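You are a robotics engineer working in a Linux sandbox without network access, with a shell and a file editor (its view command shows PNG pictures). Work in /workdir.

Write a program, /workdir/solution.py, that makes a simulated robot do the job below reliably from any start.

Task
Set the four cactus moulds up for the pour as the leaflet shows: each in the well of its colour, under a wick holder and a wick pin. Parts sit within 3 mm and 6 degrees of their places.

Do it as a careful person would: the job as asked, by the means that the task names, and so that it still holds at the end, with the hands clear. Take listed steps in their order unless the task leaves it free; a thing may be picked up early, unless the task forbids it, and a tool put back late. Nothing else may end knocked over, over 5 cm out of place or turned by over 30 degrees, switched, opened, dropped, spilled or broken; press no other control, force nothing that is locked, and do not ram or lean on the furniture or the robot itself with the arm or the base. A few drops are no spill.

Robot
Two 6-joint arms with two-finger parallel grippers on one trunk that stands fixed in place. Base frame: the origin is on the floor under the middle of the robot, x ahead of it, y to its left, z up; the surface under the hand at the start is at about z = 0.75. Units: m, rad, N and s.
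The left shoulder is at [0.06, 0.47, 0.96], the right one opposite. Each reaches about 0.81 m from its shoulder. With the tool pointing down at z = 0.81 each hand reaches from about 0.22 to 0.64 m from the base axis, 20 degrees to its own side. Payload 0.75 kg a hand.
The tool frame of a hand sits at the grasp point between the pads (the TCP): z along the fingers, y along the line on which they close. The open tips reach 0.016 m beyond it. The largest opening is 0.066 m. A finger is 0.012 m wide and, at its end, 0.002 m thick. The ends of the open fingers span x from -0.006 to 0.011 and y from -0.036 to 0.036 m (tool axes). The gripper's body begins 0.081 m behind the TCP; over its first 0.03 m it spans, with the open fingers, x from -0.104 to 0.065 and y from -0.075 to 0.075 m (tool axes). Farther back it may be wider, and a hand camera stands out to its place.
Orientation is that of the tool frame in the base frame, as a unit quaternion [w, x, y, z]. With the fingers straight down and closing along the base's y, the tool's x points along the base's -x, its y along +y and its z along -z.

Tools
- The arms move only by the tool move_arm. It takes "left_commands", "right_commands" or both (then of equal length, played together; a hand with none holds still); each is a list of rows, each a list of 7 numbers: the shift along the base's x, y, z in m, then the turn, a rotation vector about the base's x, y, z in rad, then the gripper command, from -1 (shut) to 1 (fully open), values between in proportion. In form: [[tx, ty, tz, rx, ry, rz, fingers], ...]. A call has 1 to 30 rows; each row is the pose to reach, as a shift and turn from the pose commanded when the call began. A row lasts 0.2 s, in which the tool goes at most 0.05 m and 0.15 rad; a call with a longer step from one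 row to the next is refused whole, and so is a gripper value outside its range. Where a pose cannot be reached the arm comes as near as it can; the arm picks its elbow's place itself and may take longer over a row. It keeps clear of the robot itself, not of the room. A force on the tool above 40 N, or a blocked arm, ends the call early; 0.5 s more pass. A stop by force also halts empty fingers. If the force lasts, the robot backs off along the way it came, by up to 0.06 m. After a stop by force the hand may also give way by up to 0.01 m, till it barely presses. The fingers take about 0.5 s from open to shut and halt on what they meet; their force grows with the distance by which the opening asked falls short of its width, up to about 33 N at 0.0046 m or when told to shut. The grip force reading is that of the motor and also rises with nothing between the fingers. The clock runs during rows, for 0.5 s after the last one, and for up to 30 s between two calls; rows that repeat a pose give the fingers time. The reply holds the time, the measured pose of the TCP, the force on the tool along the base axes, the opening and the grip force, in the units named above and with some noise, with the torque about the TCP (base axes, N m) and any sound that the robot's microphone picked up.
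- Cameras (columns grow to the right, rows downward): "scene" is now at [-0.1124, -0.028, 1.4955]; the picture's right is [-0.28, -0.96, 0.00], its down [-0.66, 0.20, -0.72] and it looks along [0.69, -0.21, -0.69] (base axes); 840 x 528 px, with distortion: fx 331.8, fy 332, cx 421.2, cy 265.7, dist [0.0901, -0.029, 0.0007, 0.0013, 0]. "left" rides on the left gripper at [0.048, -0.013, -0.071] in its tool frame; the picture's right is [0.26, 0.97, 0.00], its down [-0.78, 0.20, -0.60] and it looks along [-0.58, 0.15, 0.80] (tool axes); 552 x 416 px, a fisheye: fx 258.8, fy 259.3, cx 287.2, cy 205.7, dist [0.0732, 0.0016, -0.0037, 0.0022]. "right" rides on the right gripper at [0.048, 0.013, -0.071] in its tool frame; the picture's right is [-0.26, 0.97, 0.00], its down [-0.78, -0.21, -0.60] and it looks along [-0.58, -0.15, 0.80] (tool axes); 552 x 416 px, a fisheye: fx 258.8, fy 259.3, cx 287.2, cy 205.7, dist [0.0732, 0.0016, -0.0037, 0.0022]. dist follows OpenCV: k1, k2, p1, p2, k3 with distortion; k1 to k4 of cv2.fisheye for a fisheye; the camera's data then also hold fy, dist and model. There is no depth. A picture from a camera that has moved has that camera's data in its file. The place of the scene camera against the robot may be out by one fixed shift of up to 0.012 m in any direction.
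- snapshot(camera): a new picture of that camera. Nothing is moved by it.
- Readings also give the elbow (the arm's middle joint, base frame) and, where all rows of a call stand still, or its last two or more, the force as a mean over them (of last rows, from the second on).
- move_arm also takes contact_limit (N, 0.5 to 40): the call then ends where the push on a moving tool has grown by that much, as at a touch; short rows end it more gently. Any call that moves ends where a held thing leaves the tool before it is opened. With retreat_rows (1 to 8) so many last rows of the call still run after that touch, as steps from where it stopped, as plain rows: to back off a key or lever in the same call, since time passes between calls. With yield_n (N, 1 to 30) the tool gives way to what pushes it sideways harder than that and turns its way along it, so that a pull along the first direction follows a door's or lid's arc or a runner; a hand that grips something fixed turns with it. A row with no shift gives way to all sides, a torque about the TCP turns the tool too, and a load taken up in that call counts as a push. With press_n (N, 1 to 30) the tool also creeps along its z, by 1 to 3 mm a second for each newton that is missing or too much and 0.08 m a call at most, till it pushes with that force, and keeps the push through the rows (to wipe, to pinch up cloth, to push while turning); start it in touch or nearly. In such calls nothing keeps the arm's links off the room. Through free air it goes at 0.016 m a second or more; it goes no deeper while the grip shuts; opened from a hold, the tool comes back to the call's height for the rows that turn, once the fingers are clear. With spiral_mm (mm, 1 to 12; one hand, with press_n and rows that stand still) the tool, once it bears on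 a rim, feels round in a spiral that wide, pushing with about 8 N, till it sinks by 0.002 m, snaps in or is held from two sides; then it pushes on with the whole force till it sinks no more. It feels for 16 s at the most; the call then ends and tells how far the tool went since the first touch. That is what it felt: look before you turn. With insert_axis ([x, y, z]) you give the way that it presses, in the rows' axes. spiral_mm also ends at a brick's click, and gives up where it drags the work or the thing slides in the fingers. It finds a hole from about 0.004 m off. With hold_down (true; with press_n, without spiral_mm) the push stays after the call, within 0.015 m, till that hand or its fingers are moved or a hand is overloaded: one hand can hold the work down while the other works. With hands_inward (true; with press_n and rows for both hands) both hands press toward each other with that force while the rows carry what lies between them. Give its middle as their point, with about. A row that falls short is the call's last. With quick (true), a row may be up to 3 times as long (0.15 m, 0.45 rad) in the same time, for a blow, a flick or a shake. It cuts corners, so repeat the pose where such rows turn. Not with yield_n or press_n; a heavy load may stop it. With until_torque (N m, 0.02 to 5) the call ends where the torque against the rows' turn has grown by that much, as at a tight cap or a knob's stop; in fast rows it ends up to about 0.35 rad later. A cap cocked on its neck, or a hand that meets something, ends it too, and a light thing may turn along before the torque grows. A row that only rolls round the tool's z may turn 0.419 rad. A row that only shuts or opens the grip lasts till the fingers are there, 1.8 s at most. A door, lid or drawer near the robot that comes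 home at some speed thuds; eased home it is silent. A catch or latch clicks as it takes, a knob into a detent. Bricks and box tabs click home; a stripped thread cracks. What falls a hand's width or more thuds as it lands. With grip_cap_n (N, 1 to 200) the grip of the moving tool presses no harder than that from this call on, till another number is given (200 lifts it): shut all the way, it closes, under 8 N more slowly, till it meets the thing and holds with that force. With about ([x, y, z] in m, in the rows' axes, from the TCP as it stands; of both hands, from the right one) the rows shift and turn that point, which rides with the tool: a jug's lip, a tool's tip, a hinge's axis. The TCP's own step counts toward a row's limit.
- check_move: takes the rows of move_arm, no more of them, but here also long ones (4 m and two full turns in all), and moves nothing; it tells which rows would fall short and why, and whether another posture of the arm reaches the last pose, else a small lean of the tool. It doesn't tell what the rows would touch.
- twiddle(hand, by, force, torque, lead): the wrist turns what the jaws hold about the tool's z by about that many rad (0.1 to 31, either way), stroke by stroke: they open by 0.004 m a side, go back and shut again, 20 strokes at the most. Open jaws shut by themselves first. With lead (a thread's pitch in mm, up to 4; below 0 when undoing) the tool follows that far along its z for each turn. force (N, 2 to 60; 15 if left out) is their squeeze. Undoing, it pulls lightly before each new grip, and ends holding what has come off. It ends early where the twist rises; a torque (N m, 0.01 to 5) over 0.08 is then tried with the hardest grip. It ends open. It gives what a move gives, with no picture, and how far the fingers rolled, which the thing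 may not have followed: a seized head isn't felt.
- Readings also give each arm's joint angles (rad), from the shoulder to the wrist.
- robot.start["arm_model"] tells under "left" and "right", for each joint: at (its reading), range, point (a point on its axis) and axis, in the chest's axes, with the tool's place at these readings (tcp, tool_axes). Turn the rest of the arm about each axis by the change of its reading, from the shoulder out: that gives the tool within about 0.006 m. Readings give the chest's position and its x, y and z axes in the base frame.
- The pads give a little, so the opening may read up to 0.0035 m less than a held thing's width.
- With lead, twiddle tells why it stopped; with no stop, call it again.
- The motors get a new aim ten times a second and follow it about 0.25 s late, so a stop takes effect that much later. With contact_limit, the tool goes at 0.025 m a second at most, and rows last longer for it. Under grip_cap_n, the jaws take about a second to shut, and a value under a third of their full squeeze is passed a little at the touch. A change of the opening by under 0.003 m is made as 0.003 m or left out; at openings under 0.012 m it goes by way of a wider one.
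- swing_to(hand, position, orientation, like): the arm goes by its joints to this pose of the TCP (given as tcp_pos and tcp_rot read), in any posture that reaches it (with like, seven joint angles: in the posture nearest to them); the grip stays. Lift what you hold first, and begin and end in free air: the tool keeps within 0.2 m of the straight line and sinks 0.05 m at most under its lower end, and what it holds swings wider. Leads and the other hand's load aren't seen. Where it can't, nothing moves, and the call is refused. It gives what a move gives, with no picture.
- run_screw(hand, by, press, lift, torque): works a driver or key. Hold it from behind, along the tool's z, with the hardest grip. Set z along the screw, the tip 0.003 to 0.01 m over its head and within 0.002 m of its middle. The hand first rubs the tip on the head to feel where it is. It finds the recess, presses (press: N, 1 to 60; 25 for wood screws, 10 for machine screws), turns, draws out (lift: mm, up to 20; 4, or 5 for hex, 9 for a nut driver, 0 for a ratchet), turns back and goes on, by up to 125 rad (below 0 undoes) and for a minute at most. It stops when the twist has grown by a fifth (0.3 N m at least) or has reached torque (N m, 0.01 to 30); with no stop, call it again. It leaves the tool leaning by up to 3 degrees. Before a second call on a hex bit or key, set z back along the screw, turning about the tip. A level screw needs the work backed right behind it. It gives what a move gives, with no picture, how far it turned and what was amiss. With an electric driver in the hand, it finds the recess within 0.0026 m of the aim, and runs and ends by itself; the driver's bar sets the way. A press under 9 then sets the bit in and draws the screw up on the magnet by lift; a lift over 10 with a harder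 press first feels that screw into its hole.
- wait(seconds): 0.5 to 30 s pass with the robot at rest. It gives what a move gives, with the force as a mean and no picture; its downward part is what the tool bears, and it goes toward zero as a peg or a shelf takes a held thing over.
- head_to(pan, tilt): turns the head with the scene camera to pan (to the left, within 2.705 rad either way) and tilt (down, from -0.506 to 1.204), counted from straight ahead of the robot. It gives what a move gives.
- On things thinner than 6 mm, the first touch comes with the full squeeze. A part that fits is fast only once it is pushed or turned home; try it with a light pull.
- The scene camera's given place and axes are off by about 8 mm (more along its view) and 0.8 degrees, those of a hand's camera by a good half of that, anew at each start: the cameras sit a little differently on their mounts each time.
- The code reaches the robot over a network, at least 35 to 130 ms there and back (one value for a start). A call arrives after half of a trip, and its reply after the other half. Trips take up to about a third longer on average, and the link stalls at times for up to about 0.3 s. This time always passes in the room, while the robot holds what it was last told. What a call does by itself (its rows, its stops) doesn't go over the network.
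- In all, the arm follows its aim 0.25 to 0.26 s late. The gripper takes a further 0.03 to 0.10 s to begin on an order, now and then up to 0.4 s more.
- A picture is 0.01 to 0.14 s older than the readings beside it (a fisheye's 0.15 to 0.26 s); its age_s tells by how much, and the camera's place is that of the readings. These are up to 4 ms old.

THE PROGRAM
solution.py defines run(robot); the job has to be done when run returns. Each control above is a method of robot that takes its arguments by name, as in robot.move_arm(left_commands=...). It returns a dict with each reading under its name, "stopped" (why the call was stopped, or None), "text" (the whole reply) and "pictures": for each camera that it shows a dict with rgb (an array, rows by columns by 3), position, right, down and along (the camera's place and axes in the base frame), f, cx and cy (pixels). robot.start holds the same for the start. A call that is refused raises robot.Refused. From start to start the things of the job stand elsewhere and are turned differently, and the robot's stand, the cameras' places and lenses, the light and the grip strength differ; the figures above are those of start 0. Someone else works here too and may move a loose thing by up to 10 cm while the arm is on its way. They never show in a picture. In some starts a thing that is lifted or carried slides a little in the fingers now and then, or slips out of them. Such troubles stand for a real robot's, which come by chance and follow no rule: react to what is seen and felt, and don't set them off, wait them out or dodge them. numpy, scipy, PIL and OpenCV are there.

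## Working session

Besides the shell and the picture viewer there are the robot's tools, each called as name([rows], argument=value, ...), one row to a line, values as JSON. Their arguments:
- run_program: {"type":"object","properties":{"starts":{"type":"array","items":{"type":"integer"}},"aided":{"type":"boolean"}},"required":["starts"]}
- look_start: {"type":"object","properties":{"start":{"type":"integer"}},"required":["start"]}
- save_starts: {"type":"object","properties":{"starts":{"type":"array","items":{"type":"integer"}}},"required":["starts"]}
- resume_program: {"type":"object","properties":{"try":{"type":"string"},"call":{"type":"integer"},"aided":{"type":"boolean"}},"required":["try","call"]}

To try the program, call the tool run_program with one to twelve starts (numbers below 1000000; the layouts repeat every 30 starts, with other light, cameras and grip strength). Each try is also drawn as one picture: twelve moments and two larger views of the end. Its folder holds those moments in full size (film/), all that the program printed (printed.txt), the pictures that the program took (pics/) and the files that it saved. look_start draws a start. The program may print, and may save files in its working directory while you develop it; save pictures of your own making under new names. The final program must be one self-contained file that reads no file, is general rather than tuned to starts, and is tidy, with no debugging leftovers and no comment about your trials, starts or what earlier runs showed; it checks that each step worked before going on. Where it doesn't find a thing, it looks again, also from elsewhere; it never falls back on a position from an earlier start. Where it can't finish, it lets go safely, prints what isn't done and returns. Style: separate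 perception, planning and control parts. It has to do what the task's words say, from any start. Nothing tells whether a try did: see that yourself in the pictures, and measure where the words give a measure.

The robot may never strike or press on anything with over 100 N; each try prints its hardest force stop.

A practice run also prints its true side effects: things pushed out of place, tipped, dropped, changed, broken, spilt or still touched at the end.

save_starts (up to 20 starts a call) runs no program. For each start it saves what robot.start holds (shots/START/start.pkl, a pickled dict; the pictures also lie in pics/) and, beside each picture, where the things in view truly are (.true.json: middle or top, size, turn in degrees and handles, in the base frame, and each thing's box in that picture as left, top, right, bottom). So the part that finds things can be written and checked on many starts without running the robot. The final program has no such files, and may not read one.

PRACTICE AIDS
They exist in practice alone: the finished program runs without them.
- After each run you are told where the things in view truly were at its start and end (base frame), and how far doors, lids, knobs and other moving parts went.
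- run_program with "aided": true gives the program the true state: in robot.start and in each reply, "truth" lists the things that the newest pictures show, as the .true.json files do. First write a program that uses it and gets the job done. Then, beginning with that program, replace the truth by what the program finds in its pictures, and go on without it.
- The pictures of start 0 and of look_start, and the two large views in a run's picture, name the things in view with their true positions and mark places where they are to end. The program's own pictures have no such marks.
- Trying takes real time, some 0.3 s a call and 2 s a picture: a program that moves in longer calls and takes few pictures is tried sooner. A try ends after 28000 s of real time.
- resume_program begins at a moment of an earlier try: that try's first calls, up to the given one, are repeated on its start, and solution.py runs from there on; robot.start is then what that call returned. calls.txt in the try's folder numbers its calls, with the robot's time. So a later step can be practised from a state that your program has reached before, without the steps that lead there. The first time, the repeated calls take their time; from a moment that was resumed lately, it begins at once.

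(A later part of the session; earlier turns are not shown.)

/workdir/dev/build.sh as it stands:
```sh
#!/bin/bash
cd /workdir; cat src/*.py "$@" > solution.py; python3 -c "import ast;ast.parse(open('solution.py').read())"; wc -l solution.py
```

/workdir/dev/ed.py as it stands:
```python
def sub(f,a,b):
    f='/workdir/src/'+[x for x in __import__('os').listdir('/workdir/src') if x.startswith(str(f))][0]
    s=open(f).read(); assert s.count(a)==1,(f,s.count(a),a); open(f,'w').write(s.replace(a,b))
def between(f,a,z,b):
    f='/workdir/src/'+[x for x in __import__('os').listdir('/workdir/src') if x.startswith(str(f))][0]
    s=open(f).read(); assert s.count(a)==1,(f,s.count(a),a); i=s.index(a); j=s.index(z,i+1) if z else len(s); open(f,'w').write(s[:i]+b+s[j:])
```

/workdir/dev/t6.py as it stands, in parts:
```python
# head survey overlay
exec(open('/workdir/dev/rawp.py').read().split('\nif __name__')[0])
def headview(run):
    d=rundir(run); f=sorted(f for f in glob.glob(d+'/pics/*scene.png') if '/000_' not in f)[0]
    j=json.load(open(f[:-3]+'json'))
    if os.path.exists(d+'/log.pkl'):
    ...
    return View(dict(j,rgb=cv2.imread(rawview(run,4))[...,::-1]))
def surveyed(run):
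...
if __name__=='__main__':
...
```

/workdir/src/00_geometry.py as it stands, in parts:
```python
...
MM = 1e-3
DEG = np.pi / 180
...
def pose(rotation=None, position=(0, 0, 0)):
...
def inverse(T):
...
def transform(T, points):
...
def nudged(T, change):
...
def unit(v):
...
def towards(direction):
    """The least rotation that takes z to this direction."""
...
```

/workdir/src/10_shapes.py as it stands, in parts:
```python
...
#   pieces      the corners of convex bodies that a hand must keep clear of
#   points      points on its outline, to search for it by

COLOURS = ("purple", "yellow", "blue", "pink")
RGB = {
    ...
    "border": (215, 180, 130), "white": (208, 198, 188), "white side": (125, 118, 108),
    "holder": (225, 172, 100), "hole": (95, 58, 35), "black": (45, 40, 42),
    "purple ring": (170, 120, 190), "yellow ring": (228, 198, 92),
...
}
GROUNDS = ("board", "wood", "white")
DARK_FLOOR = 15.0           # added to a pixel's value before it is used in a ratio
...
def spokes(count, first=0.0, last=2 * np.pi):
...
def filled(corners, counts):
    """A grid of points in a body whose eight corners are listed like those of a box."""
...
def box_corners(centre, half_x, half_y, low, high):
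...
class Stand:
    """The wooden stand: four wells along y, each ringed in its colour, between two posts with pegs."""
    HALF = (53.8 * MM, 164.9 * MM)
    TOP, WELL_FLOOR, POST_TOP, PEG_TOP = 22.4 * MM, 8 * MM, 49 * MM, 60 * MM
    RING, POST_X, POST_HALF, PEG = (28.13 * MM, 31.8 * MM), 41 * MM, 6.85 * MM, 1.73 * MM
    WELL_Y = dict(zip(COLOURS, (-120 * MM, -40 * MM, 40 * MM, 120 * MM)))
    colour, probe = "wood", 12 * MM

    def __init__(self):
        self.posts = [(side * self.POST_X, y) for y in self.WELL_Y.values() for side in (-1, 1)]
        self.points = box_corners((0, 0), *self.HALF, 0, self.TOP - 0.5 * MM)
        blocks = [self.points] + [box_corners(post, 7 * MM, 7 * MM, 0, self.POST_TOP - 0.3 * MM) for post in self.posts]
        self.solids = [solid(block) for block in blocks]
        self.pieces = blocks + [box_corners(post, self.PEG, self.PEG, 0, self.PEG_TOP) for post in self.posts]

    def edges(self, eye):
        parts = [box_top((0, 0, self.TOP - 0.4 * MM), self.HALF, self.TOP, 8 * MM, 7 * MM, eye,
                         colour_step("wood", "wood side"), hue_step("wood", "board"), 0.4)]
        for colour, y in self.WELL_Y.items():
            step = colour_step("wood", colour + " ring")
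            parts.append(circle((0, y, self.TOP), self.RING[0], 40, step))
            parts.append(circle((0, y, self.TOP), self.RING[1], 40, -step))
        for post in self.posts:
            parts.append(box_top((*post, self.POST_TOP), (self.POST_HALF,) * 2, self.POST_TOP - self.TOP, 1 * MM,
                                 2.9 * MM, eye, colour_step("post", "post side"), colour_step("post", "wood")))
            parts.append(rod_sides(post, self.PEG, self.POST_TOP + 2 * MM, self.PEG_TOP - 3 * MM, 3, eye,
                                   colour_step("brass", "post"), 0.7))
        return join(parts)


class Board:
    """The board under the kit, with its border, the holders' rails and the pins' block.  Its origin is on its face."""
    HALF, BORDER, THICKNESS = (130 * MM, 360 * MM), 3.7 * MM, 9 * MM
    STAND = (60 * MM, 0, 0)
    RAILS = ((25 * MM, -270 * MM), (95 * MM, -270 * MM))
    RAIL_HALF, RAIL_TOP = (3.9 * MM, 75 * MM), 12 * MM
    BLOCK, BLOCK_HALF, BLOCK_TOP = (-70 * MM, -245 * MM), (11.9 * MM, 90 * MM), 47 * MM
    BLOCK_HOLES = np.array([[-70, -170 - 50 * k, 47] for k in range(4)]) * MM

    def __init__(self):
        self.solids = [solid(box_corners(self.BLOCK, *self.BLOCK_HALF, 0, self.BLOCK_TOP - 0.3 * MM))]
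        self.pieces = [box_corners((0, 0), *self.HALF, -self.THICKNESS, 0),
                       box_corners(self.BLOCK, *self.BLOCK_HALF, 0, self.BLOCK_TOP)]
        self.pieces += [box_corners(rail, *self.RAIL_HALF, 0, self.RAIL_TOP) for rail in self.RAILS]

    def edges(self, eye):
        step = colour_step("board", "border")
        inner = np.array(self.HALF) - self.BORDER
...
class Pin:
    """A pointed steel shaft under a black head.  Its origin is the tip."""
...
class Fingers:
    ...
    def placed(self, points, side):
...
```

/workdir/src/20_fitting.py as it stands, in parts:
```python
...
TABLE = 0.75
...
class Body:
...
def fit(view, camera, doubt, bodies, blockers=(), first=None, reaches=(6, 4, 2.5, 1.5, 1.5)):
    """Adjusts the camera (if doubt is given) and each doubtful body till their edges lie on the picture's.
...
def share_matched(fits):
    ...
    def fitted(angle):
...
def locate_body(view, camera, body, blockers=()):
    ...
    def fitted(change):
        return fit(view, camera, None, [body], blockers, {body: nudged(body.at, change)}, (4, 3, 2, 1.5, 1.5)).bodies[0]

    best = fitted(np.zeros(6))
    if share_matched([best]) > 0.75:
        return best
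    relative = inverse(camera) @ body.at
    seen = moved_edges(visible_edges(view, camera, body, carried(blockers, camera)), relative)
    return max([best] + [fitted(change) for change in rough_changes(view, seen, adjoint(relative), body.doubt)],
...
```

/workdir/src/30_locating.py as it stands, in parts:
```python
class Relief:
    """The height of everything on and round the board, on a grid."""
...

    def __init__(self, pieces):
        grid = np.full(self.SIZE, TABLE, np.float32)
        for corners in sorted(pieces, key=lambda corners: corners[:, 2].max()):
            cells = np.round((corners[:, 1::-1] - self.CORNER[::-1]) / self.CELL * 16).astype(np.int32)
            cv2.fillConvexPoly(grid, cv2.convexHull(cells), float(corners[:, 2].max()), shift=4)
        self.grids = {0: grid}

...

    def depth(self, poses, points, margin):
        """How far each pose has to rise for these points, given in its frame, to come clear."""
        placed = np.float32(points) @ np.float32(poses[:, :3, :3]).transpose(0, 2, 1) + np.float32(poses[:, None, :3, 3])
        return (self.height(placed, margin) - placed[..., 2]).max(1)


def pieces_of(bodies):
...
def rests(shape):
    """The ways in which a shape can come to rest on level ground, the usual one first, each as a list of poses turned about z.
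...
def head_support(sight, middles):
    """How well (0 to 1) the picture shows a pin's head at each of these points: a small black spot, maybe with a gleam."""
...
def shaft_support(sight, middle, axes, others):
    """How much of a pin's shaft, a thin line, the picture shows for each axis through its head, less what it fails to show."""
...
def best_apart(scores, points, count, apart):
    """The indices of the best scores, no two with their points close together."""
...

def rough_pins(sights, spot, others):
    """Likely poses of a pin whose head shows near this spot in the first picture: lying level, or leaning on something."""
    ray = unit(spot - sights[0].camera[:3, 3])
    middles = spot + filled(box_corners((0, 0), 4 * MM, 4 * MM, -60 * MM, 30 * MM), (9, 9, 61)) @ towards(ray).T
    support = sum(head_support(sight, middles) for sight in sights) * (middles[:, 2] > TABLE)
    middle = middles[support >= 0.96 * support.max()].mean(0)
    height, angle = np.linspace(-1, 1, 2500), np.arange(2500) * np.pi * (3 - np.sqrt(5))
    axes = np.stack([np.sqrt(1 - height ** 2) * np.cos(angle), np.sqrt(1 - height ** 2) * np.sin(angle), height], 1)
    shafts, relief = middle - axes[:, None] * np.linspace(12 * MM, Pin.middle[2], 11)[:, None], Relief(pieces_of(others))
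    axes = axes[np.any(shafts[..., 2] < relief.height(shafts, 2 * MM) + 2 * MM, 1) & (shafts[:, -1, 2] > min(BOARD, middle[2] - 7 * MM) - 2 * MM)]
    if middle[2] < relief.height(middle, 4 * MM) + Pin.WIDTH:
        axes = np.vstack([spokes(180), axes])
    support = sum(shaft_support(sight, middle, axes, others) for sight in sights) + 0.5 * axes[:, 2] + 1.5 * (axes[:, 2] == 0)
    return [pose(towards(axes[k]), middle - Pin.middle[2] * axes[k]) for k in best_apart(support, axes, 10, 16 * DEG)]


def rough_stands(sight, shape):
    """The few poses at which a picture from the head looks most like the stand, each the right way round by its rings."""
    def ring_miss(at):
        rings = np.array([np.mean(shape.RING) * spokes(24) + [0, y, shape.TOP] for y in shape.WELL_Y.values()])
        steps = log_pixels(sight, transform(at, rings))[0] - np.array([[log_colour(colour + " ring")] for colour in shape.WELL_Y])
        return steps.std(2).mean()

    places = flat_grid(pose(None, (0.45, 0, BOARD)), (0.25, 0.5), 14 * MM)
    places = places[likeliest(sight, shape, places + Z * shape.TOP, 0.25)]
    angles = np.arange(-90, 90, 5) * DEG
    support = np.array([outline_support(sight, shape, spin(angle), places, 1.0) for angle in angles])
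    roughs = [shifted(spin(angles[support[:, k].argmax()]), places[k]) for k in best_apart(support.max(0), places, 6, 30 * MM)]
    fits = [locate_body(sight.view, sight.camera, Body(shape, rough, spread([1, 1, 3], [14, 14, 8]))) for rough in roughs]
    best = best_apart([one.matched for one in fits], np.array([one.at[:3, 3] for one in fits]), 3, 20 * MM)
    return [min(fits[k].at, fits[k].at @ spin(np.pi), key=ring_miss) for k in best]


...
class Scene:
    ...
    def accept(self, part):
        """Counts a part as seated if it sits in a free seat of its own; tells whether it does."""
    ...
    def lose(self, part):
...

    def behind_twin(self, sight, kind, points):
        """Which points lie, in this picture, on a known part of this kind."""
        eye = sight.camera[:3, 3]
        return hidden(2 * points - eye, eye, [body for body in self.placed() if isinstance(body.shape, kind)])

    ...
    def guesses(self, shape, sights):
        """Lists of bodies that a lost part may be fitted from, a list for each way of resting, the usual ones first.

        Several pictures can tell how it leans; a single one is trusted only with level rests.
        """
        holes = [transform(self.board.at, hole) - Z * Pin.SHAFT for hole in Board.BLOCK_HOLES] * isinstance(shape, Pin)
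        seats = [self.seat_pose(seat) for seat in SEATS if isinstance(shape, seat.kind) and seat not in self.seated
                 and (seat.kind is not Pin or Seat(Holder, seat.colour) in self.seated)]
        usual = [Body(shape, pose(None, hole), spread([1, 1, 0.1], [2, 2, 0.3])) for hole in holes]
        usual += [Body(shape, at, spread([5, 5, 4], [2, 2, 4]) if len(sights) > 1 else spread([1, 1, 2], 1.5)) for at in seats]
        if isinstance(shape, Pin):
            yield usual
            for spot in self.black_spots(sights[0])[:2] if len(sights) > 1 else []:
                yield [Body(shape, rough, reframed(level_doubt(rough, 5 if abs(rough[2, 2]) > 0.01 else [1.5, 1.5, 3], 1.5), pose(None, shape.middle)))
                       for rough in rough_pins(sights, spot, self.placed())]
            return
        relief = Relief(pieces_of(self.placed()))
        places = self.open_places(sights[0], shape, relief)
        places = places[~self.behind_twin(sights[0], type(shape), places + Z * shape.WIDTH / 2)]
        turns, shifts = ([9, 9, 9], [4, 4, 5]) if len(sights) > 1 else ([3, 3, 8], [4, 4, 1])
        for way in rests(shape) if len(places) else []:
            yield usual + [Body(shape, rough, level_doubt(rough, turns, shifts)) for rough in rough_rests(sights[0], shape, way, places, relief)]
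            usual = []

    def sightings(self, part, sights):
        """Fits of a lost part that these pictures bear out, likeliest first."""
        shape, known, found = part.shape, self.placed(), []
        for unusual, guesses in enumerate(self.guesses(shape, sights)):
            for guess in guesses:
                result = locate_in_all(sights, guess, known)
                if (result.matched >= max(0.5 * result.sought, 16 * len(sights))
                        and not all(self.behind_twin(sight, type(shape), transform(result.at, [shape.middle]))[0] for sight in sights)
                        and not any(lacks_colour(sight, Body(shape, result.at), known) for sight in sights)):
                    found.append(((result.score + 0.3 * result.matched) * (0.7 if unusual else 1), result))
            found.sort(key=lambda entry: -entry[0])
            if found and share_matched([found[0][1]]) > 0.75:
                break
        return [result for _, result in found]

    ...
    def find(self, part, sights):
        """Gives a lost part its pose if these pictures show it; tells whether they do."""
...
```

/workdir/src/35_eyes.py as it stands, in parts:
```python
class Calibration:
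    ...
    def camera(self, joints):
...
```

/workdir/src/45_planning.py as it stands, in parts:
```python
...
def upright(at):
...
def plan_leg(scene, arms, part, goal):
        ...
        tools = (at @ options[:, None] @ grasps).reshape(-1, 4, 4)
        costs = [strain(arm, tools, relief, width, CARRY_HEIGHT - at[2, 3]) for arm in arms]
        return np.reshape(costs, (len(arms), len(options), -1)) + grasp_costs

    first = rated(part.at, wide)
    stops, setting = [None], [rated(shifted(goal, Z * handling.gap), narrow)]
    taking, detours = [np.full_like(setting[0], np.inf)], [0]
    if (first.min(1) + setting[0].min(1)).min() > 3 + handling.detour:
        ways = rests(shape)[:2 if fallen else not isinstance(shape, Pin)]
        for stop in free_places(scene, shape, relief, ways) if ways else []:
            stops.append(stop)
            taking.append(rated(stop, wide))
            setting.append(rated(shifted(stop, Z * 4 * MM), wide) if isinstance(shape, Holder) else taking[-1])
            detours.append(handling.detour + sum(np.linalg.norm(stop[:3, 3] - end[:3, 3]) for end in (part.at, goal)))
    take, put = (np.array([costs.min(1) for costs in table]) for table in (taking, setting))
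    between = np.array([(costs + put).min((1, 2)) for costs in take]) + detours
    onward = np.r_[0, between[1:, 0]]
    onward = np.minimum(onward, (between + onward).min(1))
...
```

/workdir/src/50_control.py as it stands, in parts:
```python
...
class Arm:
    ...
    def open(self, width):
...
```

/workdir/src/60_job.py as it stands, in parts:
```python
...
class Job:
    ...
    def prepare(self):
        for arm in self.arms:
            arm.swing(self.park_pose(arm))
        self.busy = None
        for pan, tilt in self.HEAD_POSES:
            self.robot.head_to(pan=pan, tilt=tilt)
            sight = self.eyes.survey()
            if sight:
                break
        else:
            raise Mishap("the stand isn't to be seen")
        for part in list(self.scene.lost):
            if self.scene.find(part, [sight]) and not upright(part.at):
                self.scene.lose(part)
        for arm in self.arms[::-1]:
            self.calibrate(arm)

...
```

```bash
cd /workdir; export OMP_NUM_THREADS=1; cat > /tmp/e6.py <<'EOF'
exec(open('/workdir/dev/ed.py').read())
sub(10,'''"holder": (225, 172, 100), "hole": (95, 58, 35), "black": (45, 40, 42),''','''"holder": (225, 172, 100), "hole": (95, 58, 35), "black": (45, 40, 42), "shadow": (90, 88, 88),''')
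sub(10,'''GROUNDS = ("board", "wood", "white")''','''GROUNDS = ("board", "shadow", "wood", "white")''')
sub(10,'''    BLOCK_HOLES = np.array([[-70, -170 - 50 * k, 47] for k in range(4)]) * MM
''','''    BLOCK_HOLES = np.array([[-70, -170 - 50 * k, 47] for k in range(4)]) * MM
    probe = 12 * MM
''')
sub(10,'''#   points      points on its outline, to search for it by
''','''#   points      points on its outline, to search for it by
#   probe       how far to either side of that outline its colour and the ground's are looked for
''')
sub(20,'''        return fit(view, camera, None, [body], blockers, {body: nudged(body.at, change)}, (4, 3, 2, 1.5, 1.5)).bodies[0]

    best = fitted(np.zeros(6))
    if share_matched([best]) > 0.75:
        return best
    relative = inverse(camera) @ body.at
''','''        return fit(view, camera, None, [body], blockers, {body: nudged(body.at, change)}, reaches).bodies[0]

    relative = inverse(camera) @ body.at
    reaches = np.clip(body.shape.probe * view.focal[0] / np.linalg.norm(relative[:3, 3]), 1.5, (4, 3, 2, 1.5, 1.5))
    best = fitted(np.zeros(6))
    if share_matched([best]) > 0.75:
        return best
''')
EOF
python3 /tmp/e6.py; (python3 dev/t7.py 0 2 > /tmp/a0 2>&1 & python3 dev/t7.py 1 2 > /tmp/a1 2>&1; wait); cat /tmp/a0 /tmp/a1 | sort
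```

```text
016_start27 2/0 2/0 2/0 2/0 2/0y0 2/0y-0 2/0y1 2/0y1 2/0 2/0 2/0 1/0 t 12.8
016_start28 1/0 2/0 2/0 2/0 3/0y0 2/0y0 3/0y0 3/0y-0 3/0 2/0 2/0 3/0 t 12.8
017_start0 1/0 2/0 1/0 2/0 4/0y0 4/0y0 4/0y0 3/0y1 3/0 2/0 2/0 2/0 t 11.6
017_start1 2/0 2/0 2/0 2/0 3/0y0 3/0y-0 3/0y-0 3/0y-0 3/0 2/0 3/0 2/0 t 11.9
017_start10 2/0 2/0 2/0 2/0 2/0y-0 2/0y-0 2/0y0 1/0y0 2/0 2/0 2/0 2/0 t 12.1
017_start3 2/0 2/0 2/0 2/0 3/0y-0 2/1y0 3/0y-0 2/0y-1 2/0 3/0 2/0 2/0 t 12.7
017_start4 3/0 4/0 4/0 4/0 2/0y-0 2/0y-0 2/0y-0 2/0y-0 2/0 2/0 2/0 2/0 t 11.3
017_start6 2/0 2/0 2/0 2/0 2/0y-0 2/0y0 2/0y0 2/0y1 2/0 2/0 2/0 2/0 t 11.3
018_start35 1/0 1/0 1/0 1/0 1/0y-0 1/0y0 0/0y0 1/0y0 1/0 1/0 1/0 1/0 t 12.0
018_start36 2/0 2/0 2/0 2/0 4/0y0 3/0y0 4/0y0 3/0y0 3/0 3/0 3/0 3/0 t 11.4
018_start37 1/0 1/0 1/0 1/0 1/0y0 1/0y0 1/0y0 1/0y1 1/0 1/0 1/0 1/0 t 9.8
018_start47 2/0 3/0 2/0 2/0 3/0y-0 2/0y0 3/0y0 3/0y0 2/0 2/0 2/0 2/0 t 9.6
019_start101 2/0 2/0 2/0 2/0 3/0y0 2/0y0 3/0y0 3/0y-0 2/0 2/0 3/0 3/0 t 9.9
019_start112 3/0 3/0 3/0 4/0 4/0y0 4/1y0 5/2y0 5/0y0 2/0 4/0 3/0 3/0 t 10.8
022_start134 4/0 4/0 4/0 5/0 3/0y0 3/0y-0 3/0y0 3/0y-0 3/0 3/0 3/0 3/0 t 10.0
022_start142 0/0 1/0 0/0 1/0 2/0y0 2/0y0 2/0y1 3/0y0 2/0 2/0 2/0 3/0 t 9.7
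022_start145 6/0 5/0 6/0 6/0 3/0y-0 2/1y-2 2/0y-1 3/0y-1 3/0 3/0 3/0 3/0 t 10.5
023_start134 4/0 4/0 5/0 5/0 2/0y-1 2/0y-0 2/0y-0 2/0y-0 2/0 2/0 2/0 2/0 t 10.4
023_start142 1/0 1/0 1/0 1/0 1/0y0 1/0y1 1/0y0 1/0y0 1/0 1/0 1/0 2/0 t 9.9
```

```bash
cd /workdir; export OMP_NUM_THREADS=1; cat > /tmp/e7.py <<'EOF'
exec(open('/workdir/dev/ed.py').read())
between(30,'''    def __init__(self, pieces):
        grid''','''    def depth(''','''    def __init__(self, pieces, pits=()):
        grid = np.full(self.SIZE, TABLE, np.float32)
        for corners in sorted(pieces, key=lambda corners: corners[:, 2].max()) + list(pits):
            cells = np.round((corners[:, 1::-1] - self.CORNER[::-1]) / self.CELL * 16).astype(np.int32)
            cv2.fillConvexPoly(grid, cv2.convexHull(cells), float(corners[:, 2].max()), shift=4)
        self.grids = {0: grid}

    def height(self, points, margin=0.0):
        """The greatest height within margin of each point; with a margin below zero, the least."""
        cells = round(margin / self.CELL)
        if cells not in self.grids:
            disc = cv2.getStructuringElement(cv2.MORPH_ELLIPSE, (2 * abs(cells) + 1,) * 2)
            self.grids[cells] = (cv2.dilate if cells > 0 else cv2.erode)(self.grids[0], disc)
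        index = np.clip(((points[..., :2] - self.CORNER) / self.CELL + 0.5).astype(np.int32), 0, np.array(self.SIZE) - 1)
        return self.grids[cells][index[..., 0], index[..., 1]]

''')
between(30,'''def rough_pins(''','''def rough_stands''','''def rough_pins(sights, spot, others, bedrock):
    """Likely poses of a pin whose head shows near this spot in the first picture: lying level, or leaning on something."""
    ray = unit(spot - sights[0].camera[:3, 3])
    middles = spot + filled(box_corners((0, 0), 4 * MM, 4 * MM, -60 * MM, 30 * MM), (9, 9, 61)) @ towards(ray).T
    support = sum(head_support(sight, middles) for sight in sights) * (middles[:, 2] > TABLE)
    middle = middles[support >= 0.96 * support.max()].mean(0)
    height, angle = np.linspace(-1, 1, 2500), np.arange(2500) * np.pi * (3 - np.sqrt(5))
    axes = np.stack([np.sqrt(1 - height ** 2) * np.cos(angle), np.sqrt(1 - height ** 2) * np.sin(angle), height], 1)
    axes, relief = np.vstack([spokes(180), axes]), Relief(pieces_of(others))
    shafts = middle - axes[:, None] * np.linspace(12 * MM, Pin.middle[2], 11)[:, None]
    lying = (axes[:, 2] == 0) & (middle[2] < relief.height(middle, 4 * MM) + Pin.WIDTH)
    leaning = np.any(shafts[..., 2] < relief.height(shafts, 2 * MM) + 2 * MM, 1)
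    axes = axes[(lying | leaning) & np.all(shafts[..., 2] > bedrock.height(shafts, -4 * MM) - 2 * MM, 1)]
    support = sum(shaft_support(sight, middle, axes, others) for sight in sights) + 0.5 * axes[:, 2] + 1.5 * (axes[:, 2] == 0)
    return [pose(towards(axes[k]), middle - Pin.middle[2] * axes[k]) for k in best_apart(support, axes, 10, 16 * DEG)]


''')
sub(30,'''rough_pins(sights, spot, self.placed())''','''rough_pins(sights, spot, self.placed(), self.bedrock())''')
sub(30,'''    def behind_twin(self''','''    def bedrock(self):
        """The relief of the board and the stand, with their wells and holes, which no part can sink into."""
        kit = self.board, self.stand
        return Relief(pieces_of(kit), [transform(body.at, pit) for body in kit for pit in body.shape.pits])

    def behind_twin(self''')
sub(30,'''        shape, known, found = part.shape, self.placed(), []
''','''        shape, known, bedrock, found = part.shape, self.placed(), self.bedrock(), []
''')
sub(30,'''                if (result.matched >= max(0.5 * result.sought, 16 * len(sights))
''','''                if (result.matched >= max(0.5 * result.sought, 14 * len(sights))
                        and bedrock.depth(result.at[None], np.vstack(shape.pieces), -4 * MM)[0] < 5 * MM
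''')
sub(10,'''        self.pieces = blocks + [box_corners(post, self.PEG, self.PEG, 0, self.PEG_TOP) for post in self.posts]
''','''        self.pieces = blocks + [box_corners(post, self.PEG, self.PEG, 0, self.PEG_TOP) for post in self.posts]
        self.pits = [self.WELL * spokes(24) + [0, y, self.WELL_FLOOR] for y in self.WELL_Y.values()]
''')
sub(10,'''    TOP, WELL_FLOOR, POST_TOP, PEG_TOP = 22.4 * MM, 8 * MM, 49 * MM, 60 * MM
''','''    TOP, WELL, WELL_FLOOR, POST_TOP, PEG_TOP = 22.4 * MM, 26.5 * MM, 8 * MM, 49 * MM, 60 * MM
''')
sub(10,'''        self.pieces += [box_corners(rail, *self.RAIL_HALF, 0, self.RAIL_TOP) for rail in self.RAILS]
''','''        self.pieces += [box_corners(rail, *self.RAIL_HALF, 0, self.RAIL_TOP) for rail in self.RAILS]
        self.pits = [box_corners(hole, 2 * MM, 2 * MM, 0, 0) for hole in self.BLOCK_HOLES]
''')
sub(60,'''        for part in list(self.scene.lost):
            if self.scene.find(part, [sight]) and not upright(part.at):
                self.scene.lose(part)
''','''        for part in list(self.scene.lost):
            if self.scene.find(part, [sight]) and (not upright(part.at) or self.scene.accept(part)):
                self.scene.lose(part)       # such a pose has to be borne out from close by
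''')
sub(45,'''        ways = rests(shape)[:2 if fallen else not isinstance(shape, Pin)]
''','''        ways = [way for way in rests(shape)[:2] if fallen or upright(way[0])]
''')
EOF
python3 /tmp/e7.py; cat > /tmp/ph.py <<'EOF'
_fg=flat_grid; _rng=np.random.default_rng(5)
def flat_grid(frame,half,pitch): return _fg(frame@pose(None,[*_rng.uniform(-pitch/2,pitch/2,2),0]),half,pitch)
EOF
(python3 dev/t7.py 0 1 /tmp/ph.py > /tmp/a0 2>&1 & (python3 dev/t5.py 021_start37 021_start47 2>&1; python3 dev/t4.py 018_start35) > /tmp/a1 2>&1; wait); awk '{m=0;for(i=2;i<=13;i++){split($i,a,"/"); if(a[1]+0>m)m=a[1]+0; if($i=="LOST")m=999}; printf "%s ",m}' /tmp/a0; echo; cat /tmp/a1
```

```text
2 3 4 3 2 3 4 2 1 4 1 3 3 5 4 3 6 5 2 
37 134 Mpi [-69.6 319.2 21.3]t0 z15 235/268 s99 E1 t0 0s
37 344 P0 [0.1 120.2 40.0]t1 z-127 43/56 s18 h97/87 E0 t0 0s
37 378 P1 [-129.9 -220.3 32.8]t0 z-68 56/56 s28 h72/95 E0 t0 0s
37 437 P3 [-129.8 -270.3 32.5]t0 z133 56/56 s33 h96/92 E1 t0 0s
37 471 P3 [-129.3 -270.3 32.7]t0 z-86 56/56 s28 h54/81 E1 t0 0s
37 530 P2 [-34.6 -172.3 26.8]t89 z58 64/77 s29 h83/80 E2 t90 ; [-12.2 -134.4 27.2]t90 z-119 51/54 s24 h83/80 E44 t90 2s
47 389 P1 [-129.3 -219.5 33.1]t0 z-81 49/56 s24 h66/93 E1 t0 0s
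47 419 P1 [-85.4 -181.0 5.8]t90 z11 65/80 s47 h88/96 E2 t90 ; [-85.6 -181.1 5.5]t88 z12 63/79 s45 h86/96 E2 t90 2s
47 436 P1 [-85.9 -182.6 7.1]t89 z15 49/66 s19 h82/72 E3 t90 ; [-85.0 -168.5 6.3]t90 z-24 36/67 s-6 h84/78 E12 t90 2s
47 452 P1 [-86.5 -182.5 7.2]t89 z15 44/65 s16 h78/73 E3 t90 ; [-43.6 -171.3 6.5]t88 z-166 47/64 s14 h78/73 E43 t90 2s
47 470 P1 [-84.9 -186.2 7.1]t90 z25 42/67 s8 h79/75 E6 t90 ; [-63.5 -160.6 20.8]t131 z-95 39/69 s4 h81/77 E33 t90 2s
47 548 P2 - 1s
47 574 P2 - 1s
47 586 P2 - 1s
47 597 P2 - 2s
47 604 P2 - 4s
47 611 P2 - 3s
47 643 P1 [-147.0 54.5 6.0]t89 z-65 66/78 s37 h95/100 E2 t90 ; [-147.3 54.9 6.7]t88 z-65 64/79 s34 h94/100 E1 t90 2s
018_start35 19 174
365 400 true [-3.0 -49.0 37.0] 21 hints [8, 91, 81] | [-2.2 -50.5 36.3]t17 z-109 38/56 14 ; [0.2 40.2 39.2]t0 z47 29/38 14 t4.2
390 343 true [-3.0 -49.0 37.0] 21 hints [9, 56, 62] | [-3.4 -48.8 39.0]t18 z-106 31/56 6 t4.3
453 456 true [-2.0 -50.0 37.0] 23 hints [13, 83, 86] | [0.0 -39.2 41.4]t1 z12 49/56 25 t0.4
372 390 true [-3.0 -49.0 37.0] 21 hints [91, 9, 60] | [0.1 40.5 39.0]t1 z68 39/46 20 ; [-2.9 -50.8 36.8]t15 z-105 33/56 10 t0.5
453 400 true [-2.0 -50.0 37.0] 23 hints [83, 13, 86] |  t4.1
456 372 true [-2.0 -50.0 37.0] 23 hints [9, 55, 60] |  t3.9
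372 398 true [-3.0 -49.0 37.0] 21 hints [91, 9, 60] | [0.0 40.2 39.3]t1 z65 35/42 17 ; [-3.1 -50.9 37.0]t15 z-105 33/56 9 t0.5
405 346 true [-2.0 -50.0 37.0] 23 hints [8, 13, 55] |  t4.3
```

```bash
cd /workdir; sed -i 's/^DROP = .*/DROP = {Mould: 0.25, Holder: 0.2, Pin: 0.6}/' dev/x3.py; dev/build.sh dev/x3.py dev/hook.py
```

```text
2275 solution.py
```

run_program(starts=[38,41,58], aided=true)

```text
start 38: the program ran to its end; ended at 1528 s after 850 calls; force stops 0; side effects: none; picture: runs/024_start38/film.png
truly, at the start (base frame, m): pink cactus mould middle [0.465, 0.235, 0.779], turned -90.0 degrees; three-hole wick holder middle [0.465, -0.28, 0.773], turned -90.0 degrees; wick pin middle [0.335, -0.24, 0.792], turned -90.0 degrees; blue cactus mould middle [0.365, 0.235, 0.779], turned -90.0 degrees; three-hole wick holder middle [0.465, -0.32, 0.773], turned -90.0 degrees; wick pin middle [0.335, -0.29, 0.792], turned -90.0 degrees; yellow cactus mould middle [0.465, 0.147, 0.779], turned -90.0 degrees; three-hole wick holder middle [0.465, -0.36, 0.773], turned -90.0 degrees; wick pin middle [0.335, -0.34, 0.792], turned -90.0 degrees; purple cactus mould middle [0.365, 0.147, 0.779], turned -90.0 degrees; three-hole wick holder middle [0.465, -0.4, 0.773], turned -90.0 degrees; wick pin middle [0.335, -0.39, 0.792], turned -90.0 degrees; cactus mould board middle [0.405, -0.07, 0.778], turned -90.0 degrees; mould stand middle [0.465, -0.07, 0.789], turned -90.0 degrees; seven-cup succulent mould middle [0.611, -0.113, 0.836], turned -80.0 degrees; kitchen scale tare button middle [0.589, 0.02, 0.769], slid to -0.0 (shut 0.0, open 0.002)
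truly, at the end (base frame, m): pink cactus mould middle [0.465, 0.05, 0.787], turned -90.0 degrees; three-hole wick holder middle [0.465, 0.05, 0.81], turned 90.0 degrees; wick pin middle [0.465, 0.05, 0.799], turned -90.0 degrees; blue cactus mould middle [0.464, -0.03, 0.787], turned 157.0 degrees; three-hole wick holder middle [0.465, -0.03, 0.81], turned -90.0 degrees; wick pin middle [0.465, -0.03, 0.799], turned -89.0 degrees; yellow cactus mould middle [0.465, -0.109, 0.787], turned -90.0 degrees; three-hole wick holder middle [0.467, -0.146, 0.783], turned -90.0 degrees; wick pin middle [0.464, -0.11, 0.799], turned -89.0 degrees; purple cactus mould middle [0.466, -0.191, 0.787], turned 158.0 degrees; three-hole wick holder middle [0.465, -0.11, 0.81], turned -90.0 degrees; wick pin middle [0.335, -0.39, 0.792], turned -90.0 degrees; small flower mould middle [0.585, -0.583, 0.756], turned -65.0 degrees; cactus mould middle [0.588, -0.638, 0.769], turned -90.0 degrees; flat daisy mould middle [0.623, -0.511, 0.755], turned -77.0 degrees; ink pad middle [0.65, 0.495, 0.758], turned -90.0 degrees
truly, parts that move: kitchen scale tare button slides from 0 (shut) to 2 (open) mm: -0 at the start, -0 to -0 on the way, -0 at the end; tool case lid turns from 0 (shut) to 100 (open) degrees: -0 at the start, -0 to -0 on the way, -0 at the end
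93 advance: right arm stopped: DROP Mould
357 advance: right arm stopped: DROP Holder
399 advance: no part for it can be found and grasped
415 advance: no part for it can be found and grasped
431 advance: no part for it can be found and grasped
447 advance: no part for it can be found and grasped
463 advance: no part for it can be found and grasped
479 advance: no part for it can be found and grasped
496 advance: no part for it can be found and grasped
513 advance: no part for it can be found and grasped
529 advance: no part for it can be found and grasped
545 advance: no part for it can be found and grasped
561 advance: no part for it can be found and grasped
577 advance: no part for it can be found and grasped
850 not done: holder at purple well
850 not done: pin at purple well
calls 850 cpu 142 mishaps 19

start 41: the program ran to its end; ended at 1197 s after 692 calls; force stops 0; side effects: none; picture: runs/024_start41/film.png
truly, at the start (base frame, m): pink cactus mould middle [0.415, 0.185, 0.779], turned -90.0 degrees; three-hole wick holder middle [0.415, -0.33, 0.773], turned -90.0 degrees; wick pin middle [0.285, -0.29, 0.792], turned -90.0 degrees; blue cactus mould middle [0.315, 0.185, 0.779], turned -90.0 degrees; three-hole wick holder middle [0.415, -0.37, 0.773], turned -90.0 degrees; wick pin middle [0.285, -0.34, 0.792], turned -90.0 degrees; yellow cactus mould middle [0.415, 0.097, 0.779], turned -90.0 degrees; three-hole wick holder middle [0.415, -0.41, 0.773], turned -90.0 degrees; wick pin middle [0.285, -0.39, 0.792], turned -90.0 degrees; purple cactus mould middle [0.315, 0.097, 0.779], turned -90.0 degrees; three-hole wick holder middle [0.415, -0.45, 0.773], turned -90.0 degrees; wick pin middle [0.285, -0.44, 0.792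], turned -90.0 degrees; mould stand middle [0.415, -0.12, 0.789], turned -90.0 degrees; cactus mould board middle [0.355, -0.12, 0.778], turned -90.0 degrees; seven-cup succulent mould middle [0.561, -0.163, 0.836], turned -80.0 degrees; kitchen scale tare button middle [0.539, -0.03, 0.769], slid to -0.0 (shut 0.0, open 0.002)
truly, at the end (base frame, m): pink cactus mould middle [0.415, 0.001, 0.787], turned -90.0 degrees; three-hole wick holder middle [0.415, 0.0, 0.81], turned -90.0 degrees; wick pin middle [0.415, 0.0, 0.799], turned -90.0 degrees; blue cactus mould middle [0.415, -0.079, 0.787], turned 0.0 degrees; three-hole wick holder middle [0.415, -0.079, 0.81], turned -90.0 degrees; wick pin middle [0.415, -0.08, 0.799], turned 140.0 degrees; yellow cactus mould middle [0.415, -0.161, 0.787], turned 157.0 degrees; three-hole wick holder middle [0.416, -0.159, 0.81], turned -90.0 degrees; wick pin middle [0.416, -0.16, 0.799], turned -90.0 degrees; purple cactus mould middle [0.415, -0.239, 0.787], turned -90.0 degrees; three-hole wick holder middle [0.415, -0.24, 0.81], turned -90.0 degrees; wick pin middle [0.415, -0.24, 0.799], turned -90.0 degrees; small flower mould middle [0.535, -0.633, 0.756], turned -65.0 degrees; flat daisy mould middle [0.573, -0.561, 0.755], turned -77.0 degrees; cactus mould middle [0.538, -0.688, 0.769], turned -90.0 degrees; ink pad middle [0.6, 0.445, 0.758], turned -90.0 degrees
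truly, parts that move: kitchen scale tare button slides from 0 (shut) to 2 (open) mm: -0 at the start, -0 to -0 on the way, -0 at the end; tool case lid turns from 0 (shut) to 100 (open) degrees: -0 at the start, -0 to -0 on the way, -0 at the end
17 advance: a part isn't where it was
148 advance: left arm stopped: DROP Mould
229 advance: part has come to sit too badly in fingers
395 advance: right arm stopped: DROP Pin
433 advance: right arm stopped: DROP Pin
459 advance: right arm stopped: DROP Pin
496 advance: right arm stopped: DROP Pin
584 advance: part has come to sit too badly in fingers
calls 692 cpu 77 mishaps 8

start 58: the program ran to its end; ended at 856 s after 541 calls; force stops 0; side effects: none; picture: runs/024_start58/film.png
truly, at the start (base frame, m): pink cactus mould middle [0.415, 0.135, 0.779], turned -90.0 degrees; three-hole wick holder middle [0.415, -0.38, 0.773], turned -90.0 degrees; wick pin middle [0.285, -0.34, 0.792], turned -90.0 degrees; blue cactus mould middle [0.315, 0.135, 0.779], turned -90.0 degrees; three-hole wick holder middle [0.415, -0.42, 0.773], turned -90.0 degrees; wick pin middle [0.285, -0.39, 0.792], turned -90.0 degrees; yellow cactus mould middle [0.415, 0.047, 0.779], turned -90.0 degrees; three-hole wick holder middle [0.415, -0.46, 0.773], turned -90.0 degrees; wick pin middle [0.285, -0.44, 0.792], turned -90.0 degrees; purple cactus mould middle [0.315, 0.047, 0.779], turned -90.0 degrees; three-hole wick holder middle [0.415, -0.5, 0.773], turned -90.0 degrees; wick pin middle [0.285, -0.49, 0.792], turned -90.0 degrees; mould stand middle [0.415, -0.17, 0.789], turned -90.0 degrees; cactus mould board middle [0.355, -0.17, 0.778], turned -90.0 degrees; seven-cup succulent mould middle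 [0.561, -0.213, 0.836], turned -80.0 degrees; kitchen scale tare button middle [0.539, -0.08, 0.769], slid to -0.0 (shut 0.0, open 0.002)
truly, at the end (base frame, m): pink cactus mould middle [0.416, -0.05, 0.787], turned -88.0 degrees; three-hole wick holder middle [0.415, -0.051, 0.81], turned -90.0 degrees; wick pin middle [0.415, -0.05, 0.799], turned -89.0 degrees; blue cactus mould middle [0.415, -0.13, 0.787], turned -158.0 degrees; three-hole wick holder middle [0.414, -0.13, 0.81], turned -90.0 degrees; wick pin middle [0.414, -0.13, 0.799], turned -90.0 degrees; yellow cactus mould middle [0.415, -0.21, 0.787], turned -90.0 degrees; three-hole wick holder middle [0.414, -0.21, 0.81], turned -90.0 degrees; wick pin middle [0.414, -0.21, 0.799], turned -90.0 degrees; purple cactus mould middle [0.415, -0.29, 0.787], turned -90.0 degrees; three-hole wick holder middle [0.414, -0.29, 0.81], turned -90.0 degrees; wick pin middle [0.414, -0.29, 0.799], turned -90.0 degrees; small flower mould middle [0.534, -0.683, 0.756], turned -65.0 degrees; flat daisy mould middle [0.573, -0.611, 0.755], turned -77.0 degrees; ink pad middle [0.6, 0.395, 0.758], turned -90.0 degrees; pink heart mould middle [0.584, -0.391, 0.756], turned -87.0 degrees
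truly, parts that move: kitchen scale tare button slides from 0 (shut) to 2 (open) mm: -0 at the start, -0 to -0 on the way, -0 at the end; tool case lid turns from 0 (shut) to 100 (open) degrees: -0 at the start, -0 to -0 on the way, -0 at the end
31 advance: right arm stopped: DROP Mould
57 advance: right arm stopped: DROP Mould
87 advance: right arm stopped: DROP Mould
232 advance: left arm stopped: DROP Mould
234 advance: left arm stopped: stopped in row 2 (left hand): held 
313 advance: right arm stopped: DROP Holder
calls 541 cpu 64 mishaps 6
```

```bash
cd /workdir; export OMP_NUM_THREADS=1; python3 dev/drops.py 024_start38 88 420 | grep -v " place .*tilt 0\|set_down"; echo; python3 dev/drops.py 024_start41 | grep -v " place .*tilt 0\|set_down"; echo;  python3 dev/drops.py 024_start58 20 340| grep -v " place .*tilt 0\|set_down"
```

```text
80 pick Mye right tilt 0 lean 7
93 MISHAP the right arm stopped: DROP Mould
101   hints Mye right [-107 74.2 21.1]
110   find Mye [-106.0 74.3 20.1]t0 z-18 x-3 | M[-106.0 75.0 20.0]t0 y-94
110 pick Mye right tilt 0 lean 7
149 pick Mbl left tilt 0 lean 22
176 pick Mpi left tilt 0 lean 15
229 pick H0 right tilt 0 lean 7
256 pick H0 left tilt 0 lean 16
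292 pick H3 right tilt 0 lean 7
339 pick H2 right tilt 0 lean 7
357 MISHAP the right arm stopped: DROP Holder
364   hints H2 right [1.4 -75.8 23.9] [1.4 -75.8 23.9] [42.4 -76.4 24.9]
374   find H2 [1.6 -76.3 24.5]t0 z-20 x0 | H[2.0 -76.0 24.0]t0 y-90
374 pick H1 right tilt 0 lean 8
399 MISHAP no part for it can be found and grasped
406   hints H2 right [1.4 -75.9 23.9]
415   find H2 [1.6 -76.2 24.5]t0 z-35 x0 
415 MISHAP no part for it can be found and grasped

6 # calibrate
12 pick Mpu right tilt 0 lean 15
17 MISHAP a part isn't where it was
24   hints Mpu right [-99 133.8 21]
33   find Mpu [-98.5 133.7 20.0]t0 z-32 x0 | M[-99.0 134.0 20.0]t0 y-90
33 pick Mpu right tilt 0 lean 8
65 pick Mye right tilt 0 lean 30
97 pick Mbl left tilt 0 lean 22
130 pick Mpi left tilt 0 lean 7
148 MISHAP the left arm stopped: DROP Mould
156   hints Mpi left [-4.9 128.4 41] [-1.8 120.5 28]
165   find Mpi [-1.6 121.5 32.6]t10 z123 x-2 | M[-1.0 122.0 32.0]t11 y-93
168 pick Mpi right tilt 10 lean 17
229 MISHAP the part has come to sit too badly in the fingers
245 pick Mpi left tilt 0 lean 16
276 pick H1 right tilt 0 lean 8
309 pick H2 right tilt 0 lean 7
335 pick H3 right tilt 0 lean 7
360 pick H0 right tilt 0 lean 7
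384 pick P2 right tilt 0 lean 7
395 MISHAP the right arm stopped: DROP Pin
404   hints P2 right [-134.3 -170.4 54.1] [-5.7 -134 55.9] [17.7 22.3 54.9]
414   find P2 [-130.6 -170.6 33.1]t0 z-5 x0 | 
414 pick P2 right tilt 0 lean 8
433 MISHAP the right arm stopped: DROP Pin
440   hints P2 right [-2.1 121.9 60.9] [-3 105.9 60.9] [-30.5 49.6 61]
446   find P2 [-0.6 119.5 40.2]t0 z0 x0 
446 pick P0 right tilt 0 lean 7
459 MISHAP the right arm stopped: DROP Pin
468   hints P0 right [-134.3 -222.3 54.1]
479   find P0 [-130.6 -220.7 33.1]t0 z-2 x0 
479 pick P0 right tilt 0 lean 7
496 MISHAP the right arm stopped: DROP Pin
503   hints P0 right [-105.9 -1.8 7.1] [-29.9 -106.2 55.9] [-5.9 -110 61.9]
513   find P0 [-102.7 17.3 7.1]t89 z-102 x-12 | P[-102.0 18.0 7.0]t90 y167
513 pick P0 right tilt 90 lean 7
524 place [-139.9 -10.0 7.1] tilt 90
536 pick P0 right tilt 90 lean 7
547 place [-144.8 132.9 7.1] tilt 90
559 pick P0 left tilt 90 lean 45
584 MISHAP the part has come to sit too badly in the fingers
587 place [-140.1 21.5 6.9] tilt 90
598 pick P0 left tilt 89 lean 44
629 pick P1 right tilt 0 lean 0
655 pick P3 right tilt 0 lean 0
678 # inspect

12 pick Mpu right tilt 0 lean 7
31 MISHAP the right arm stopped: DROP Mould
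38   hints Mpu right [-99.9 219.1 21] [-99.9 219.1 21]
44   find Mpu [-99.3 219.9 20.1]t0 z-15 x0 | 
44 pick Mpu right tilt 0 lean 7
57 MISHAP the right arm stopped: DROP Mould
64   hints Mpu right [-99.8 219 21.1] [-99.8 219 21.1]
70   find Mpu [-99.2 219.7 20.1]t0 z-11 x0 
70 pick Mpu right tilt 0 lean 7
87 MISHAP the right arm stopped: DROP Mould
94   hints Mpu right [-98.6 219 21.2] [-98.6 219 20.2]
100   find Mpu [-98.6 220.5 20.2]t0 z2 x0 | M[-98.0 220.0 20.0]t0 y-90
100 pick Mpu right tilt 0 lean 7
129 pick Mye right tilt 0 lean 15
171 pick Mbl right tilt 0 lean 21
211 pick Mpi left tilt 0 lean 15
232 MISHAP the left arm stopped: DROP Mould
234 MISHAP the left arm stopped: stopped in row 2 (left hand): the held thing left the tool; the commanded pose is now the measured one
241   hints Mpi left [0.3 120.2 28.1] [-5.6 126.2 41.1]
253   find Mpi [0.4 120.3 28.5]t0 z-1 x2 | 
253 pick H1 right tilt 0 lean 8
297 pick H3 right tilt 0 lean 0
313 MISHAP the right arm stopped: DROP Holder
320   hints H3 right [2.8 -224.7 13.4] [1.8 -224.7 13.4] [1.8 -224.7 14.4]
327   find H3 [2.1 -224.5 14.0]t0 z-29 x0 | H[2.0 -225.0 14.0]t0 y-90
327 pick H3 right tilt 0 lean 0
```

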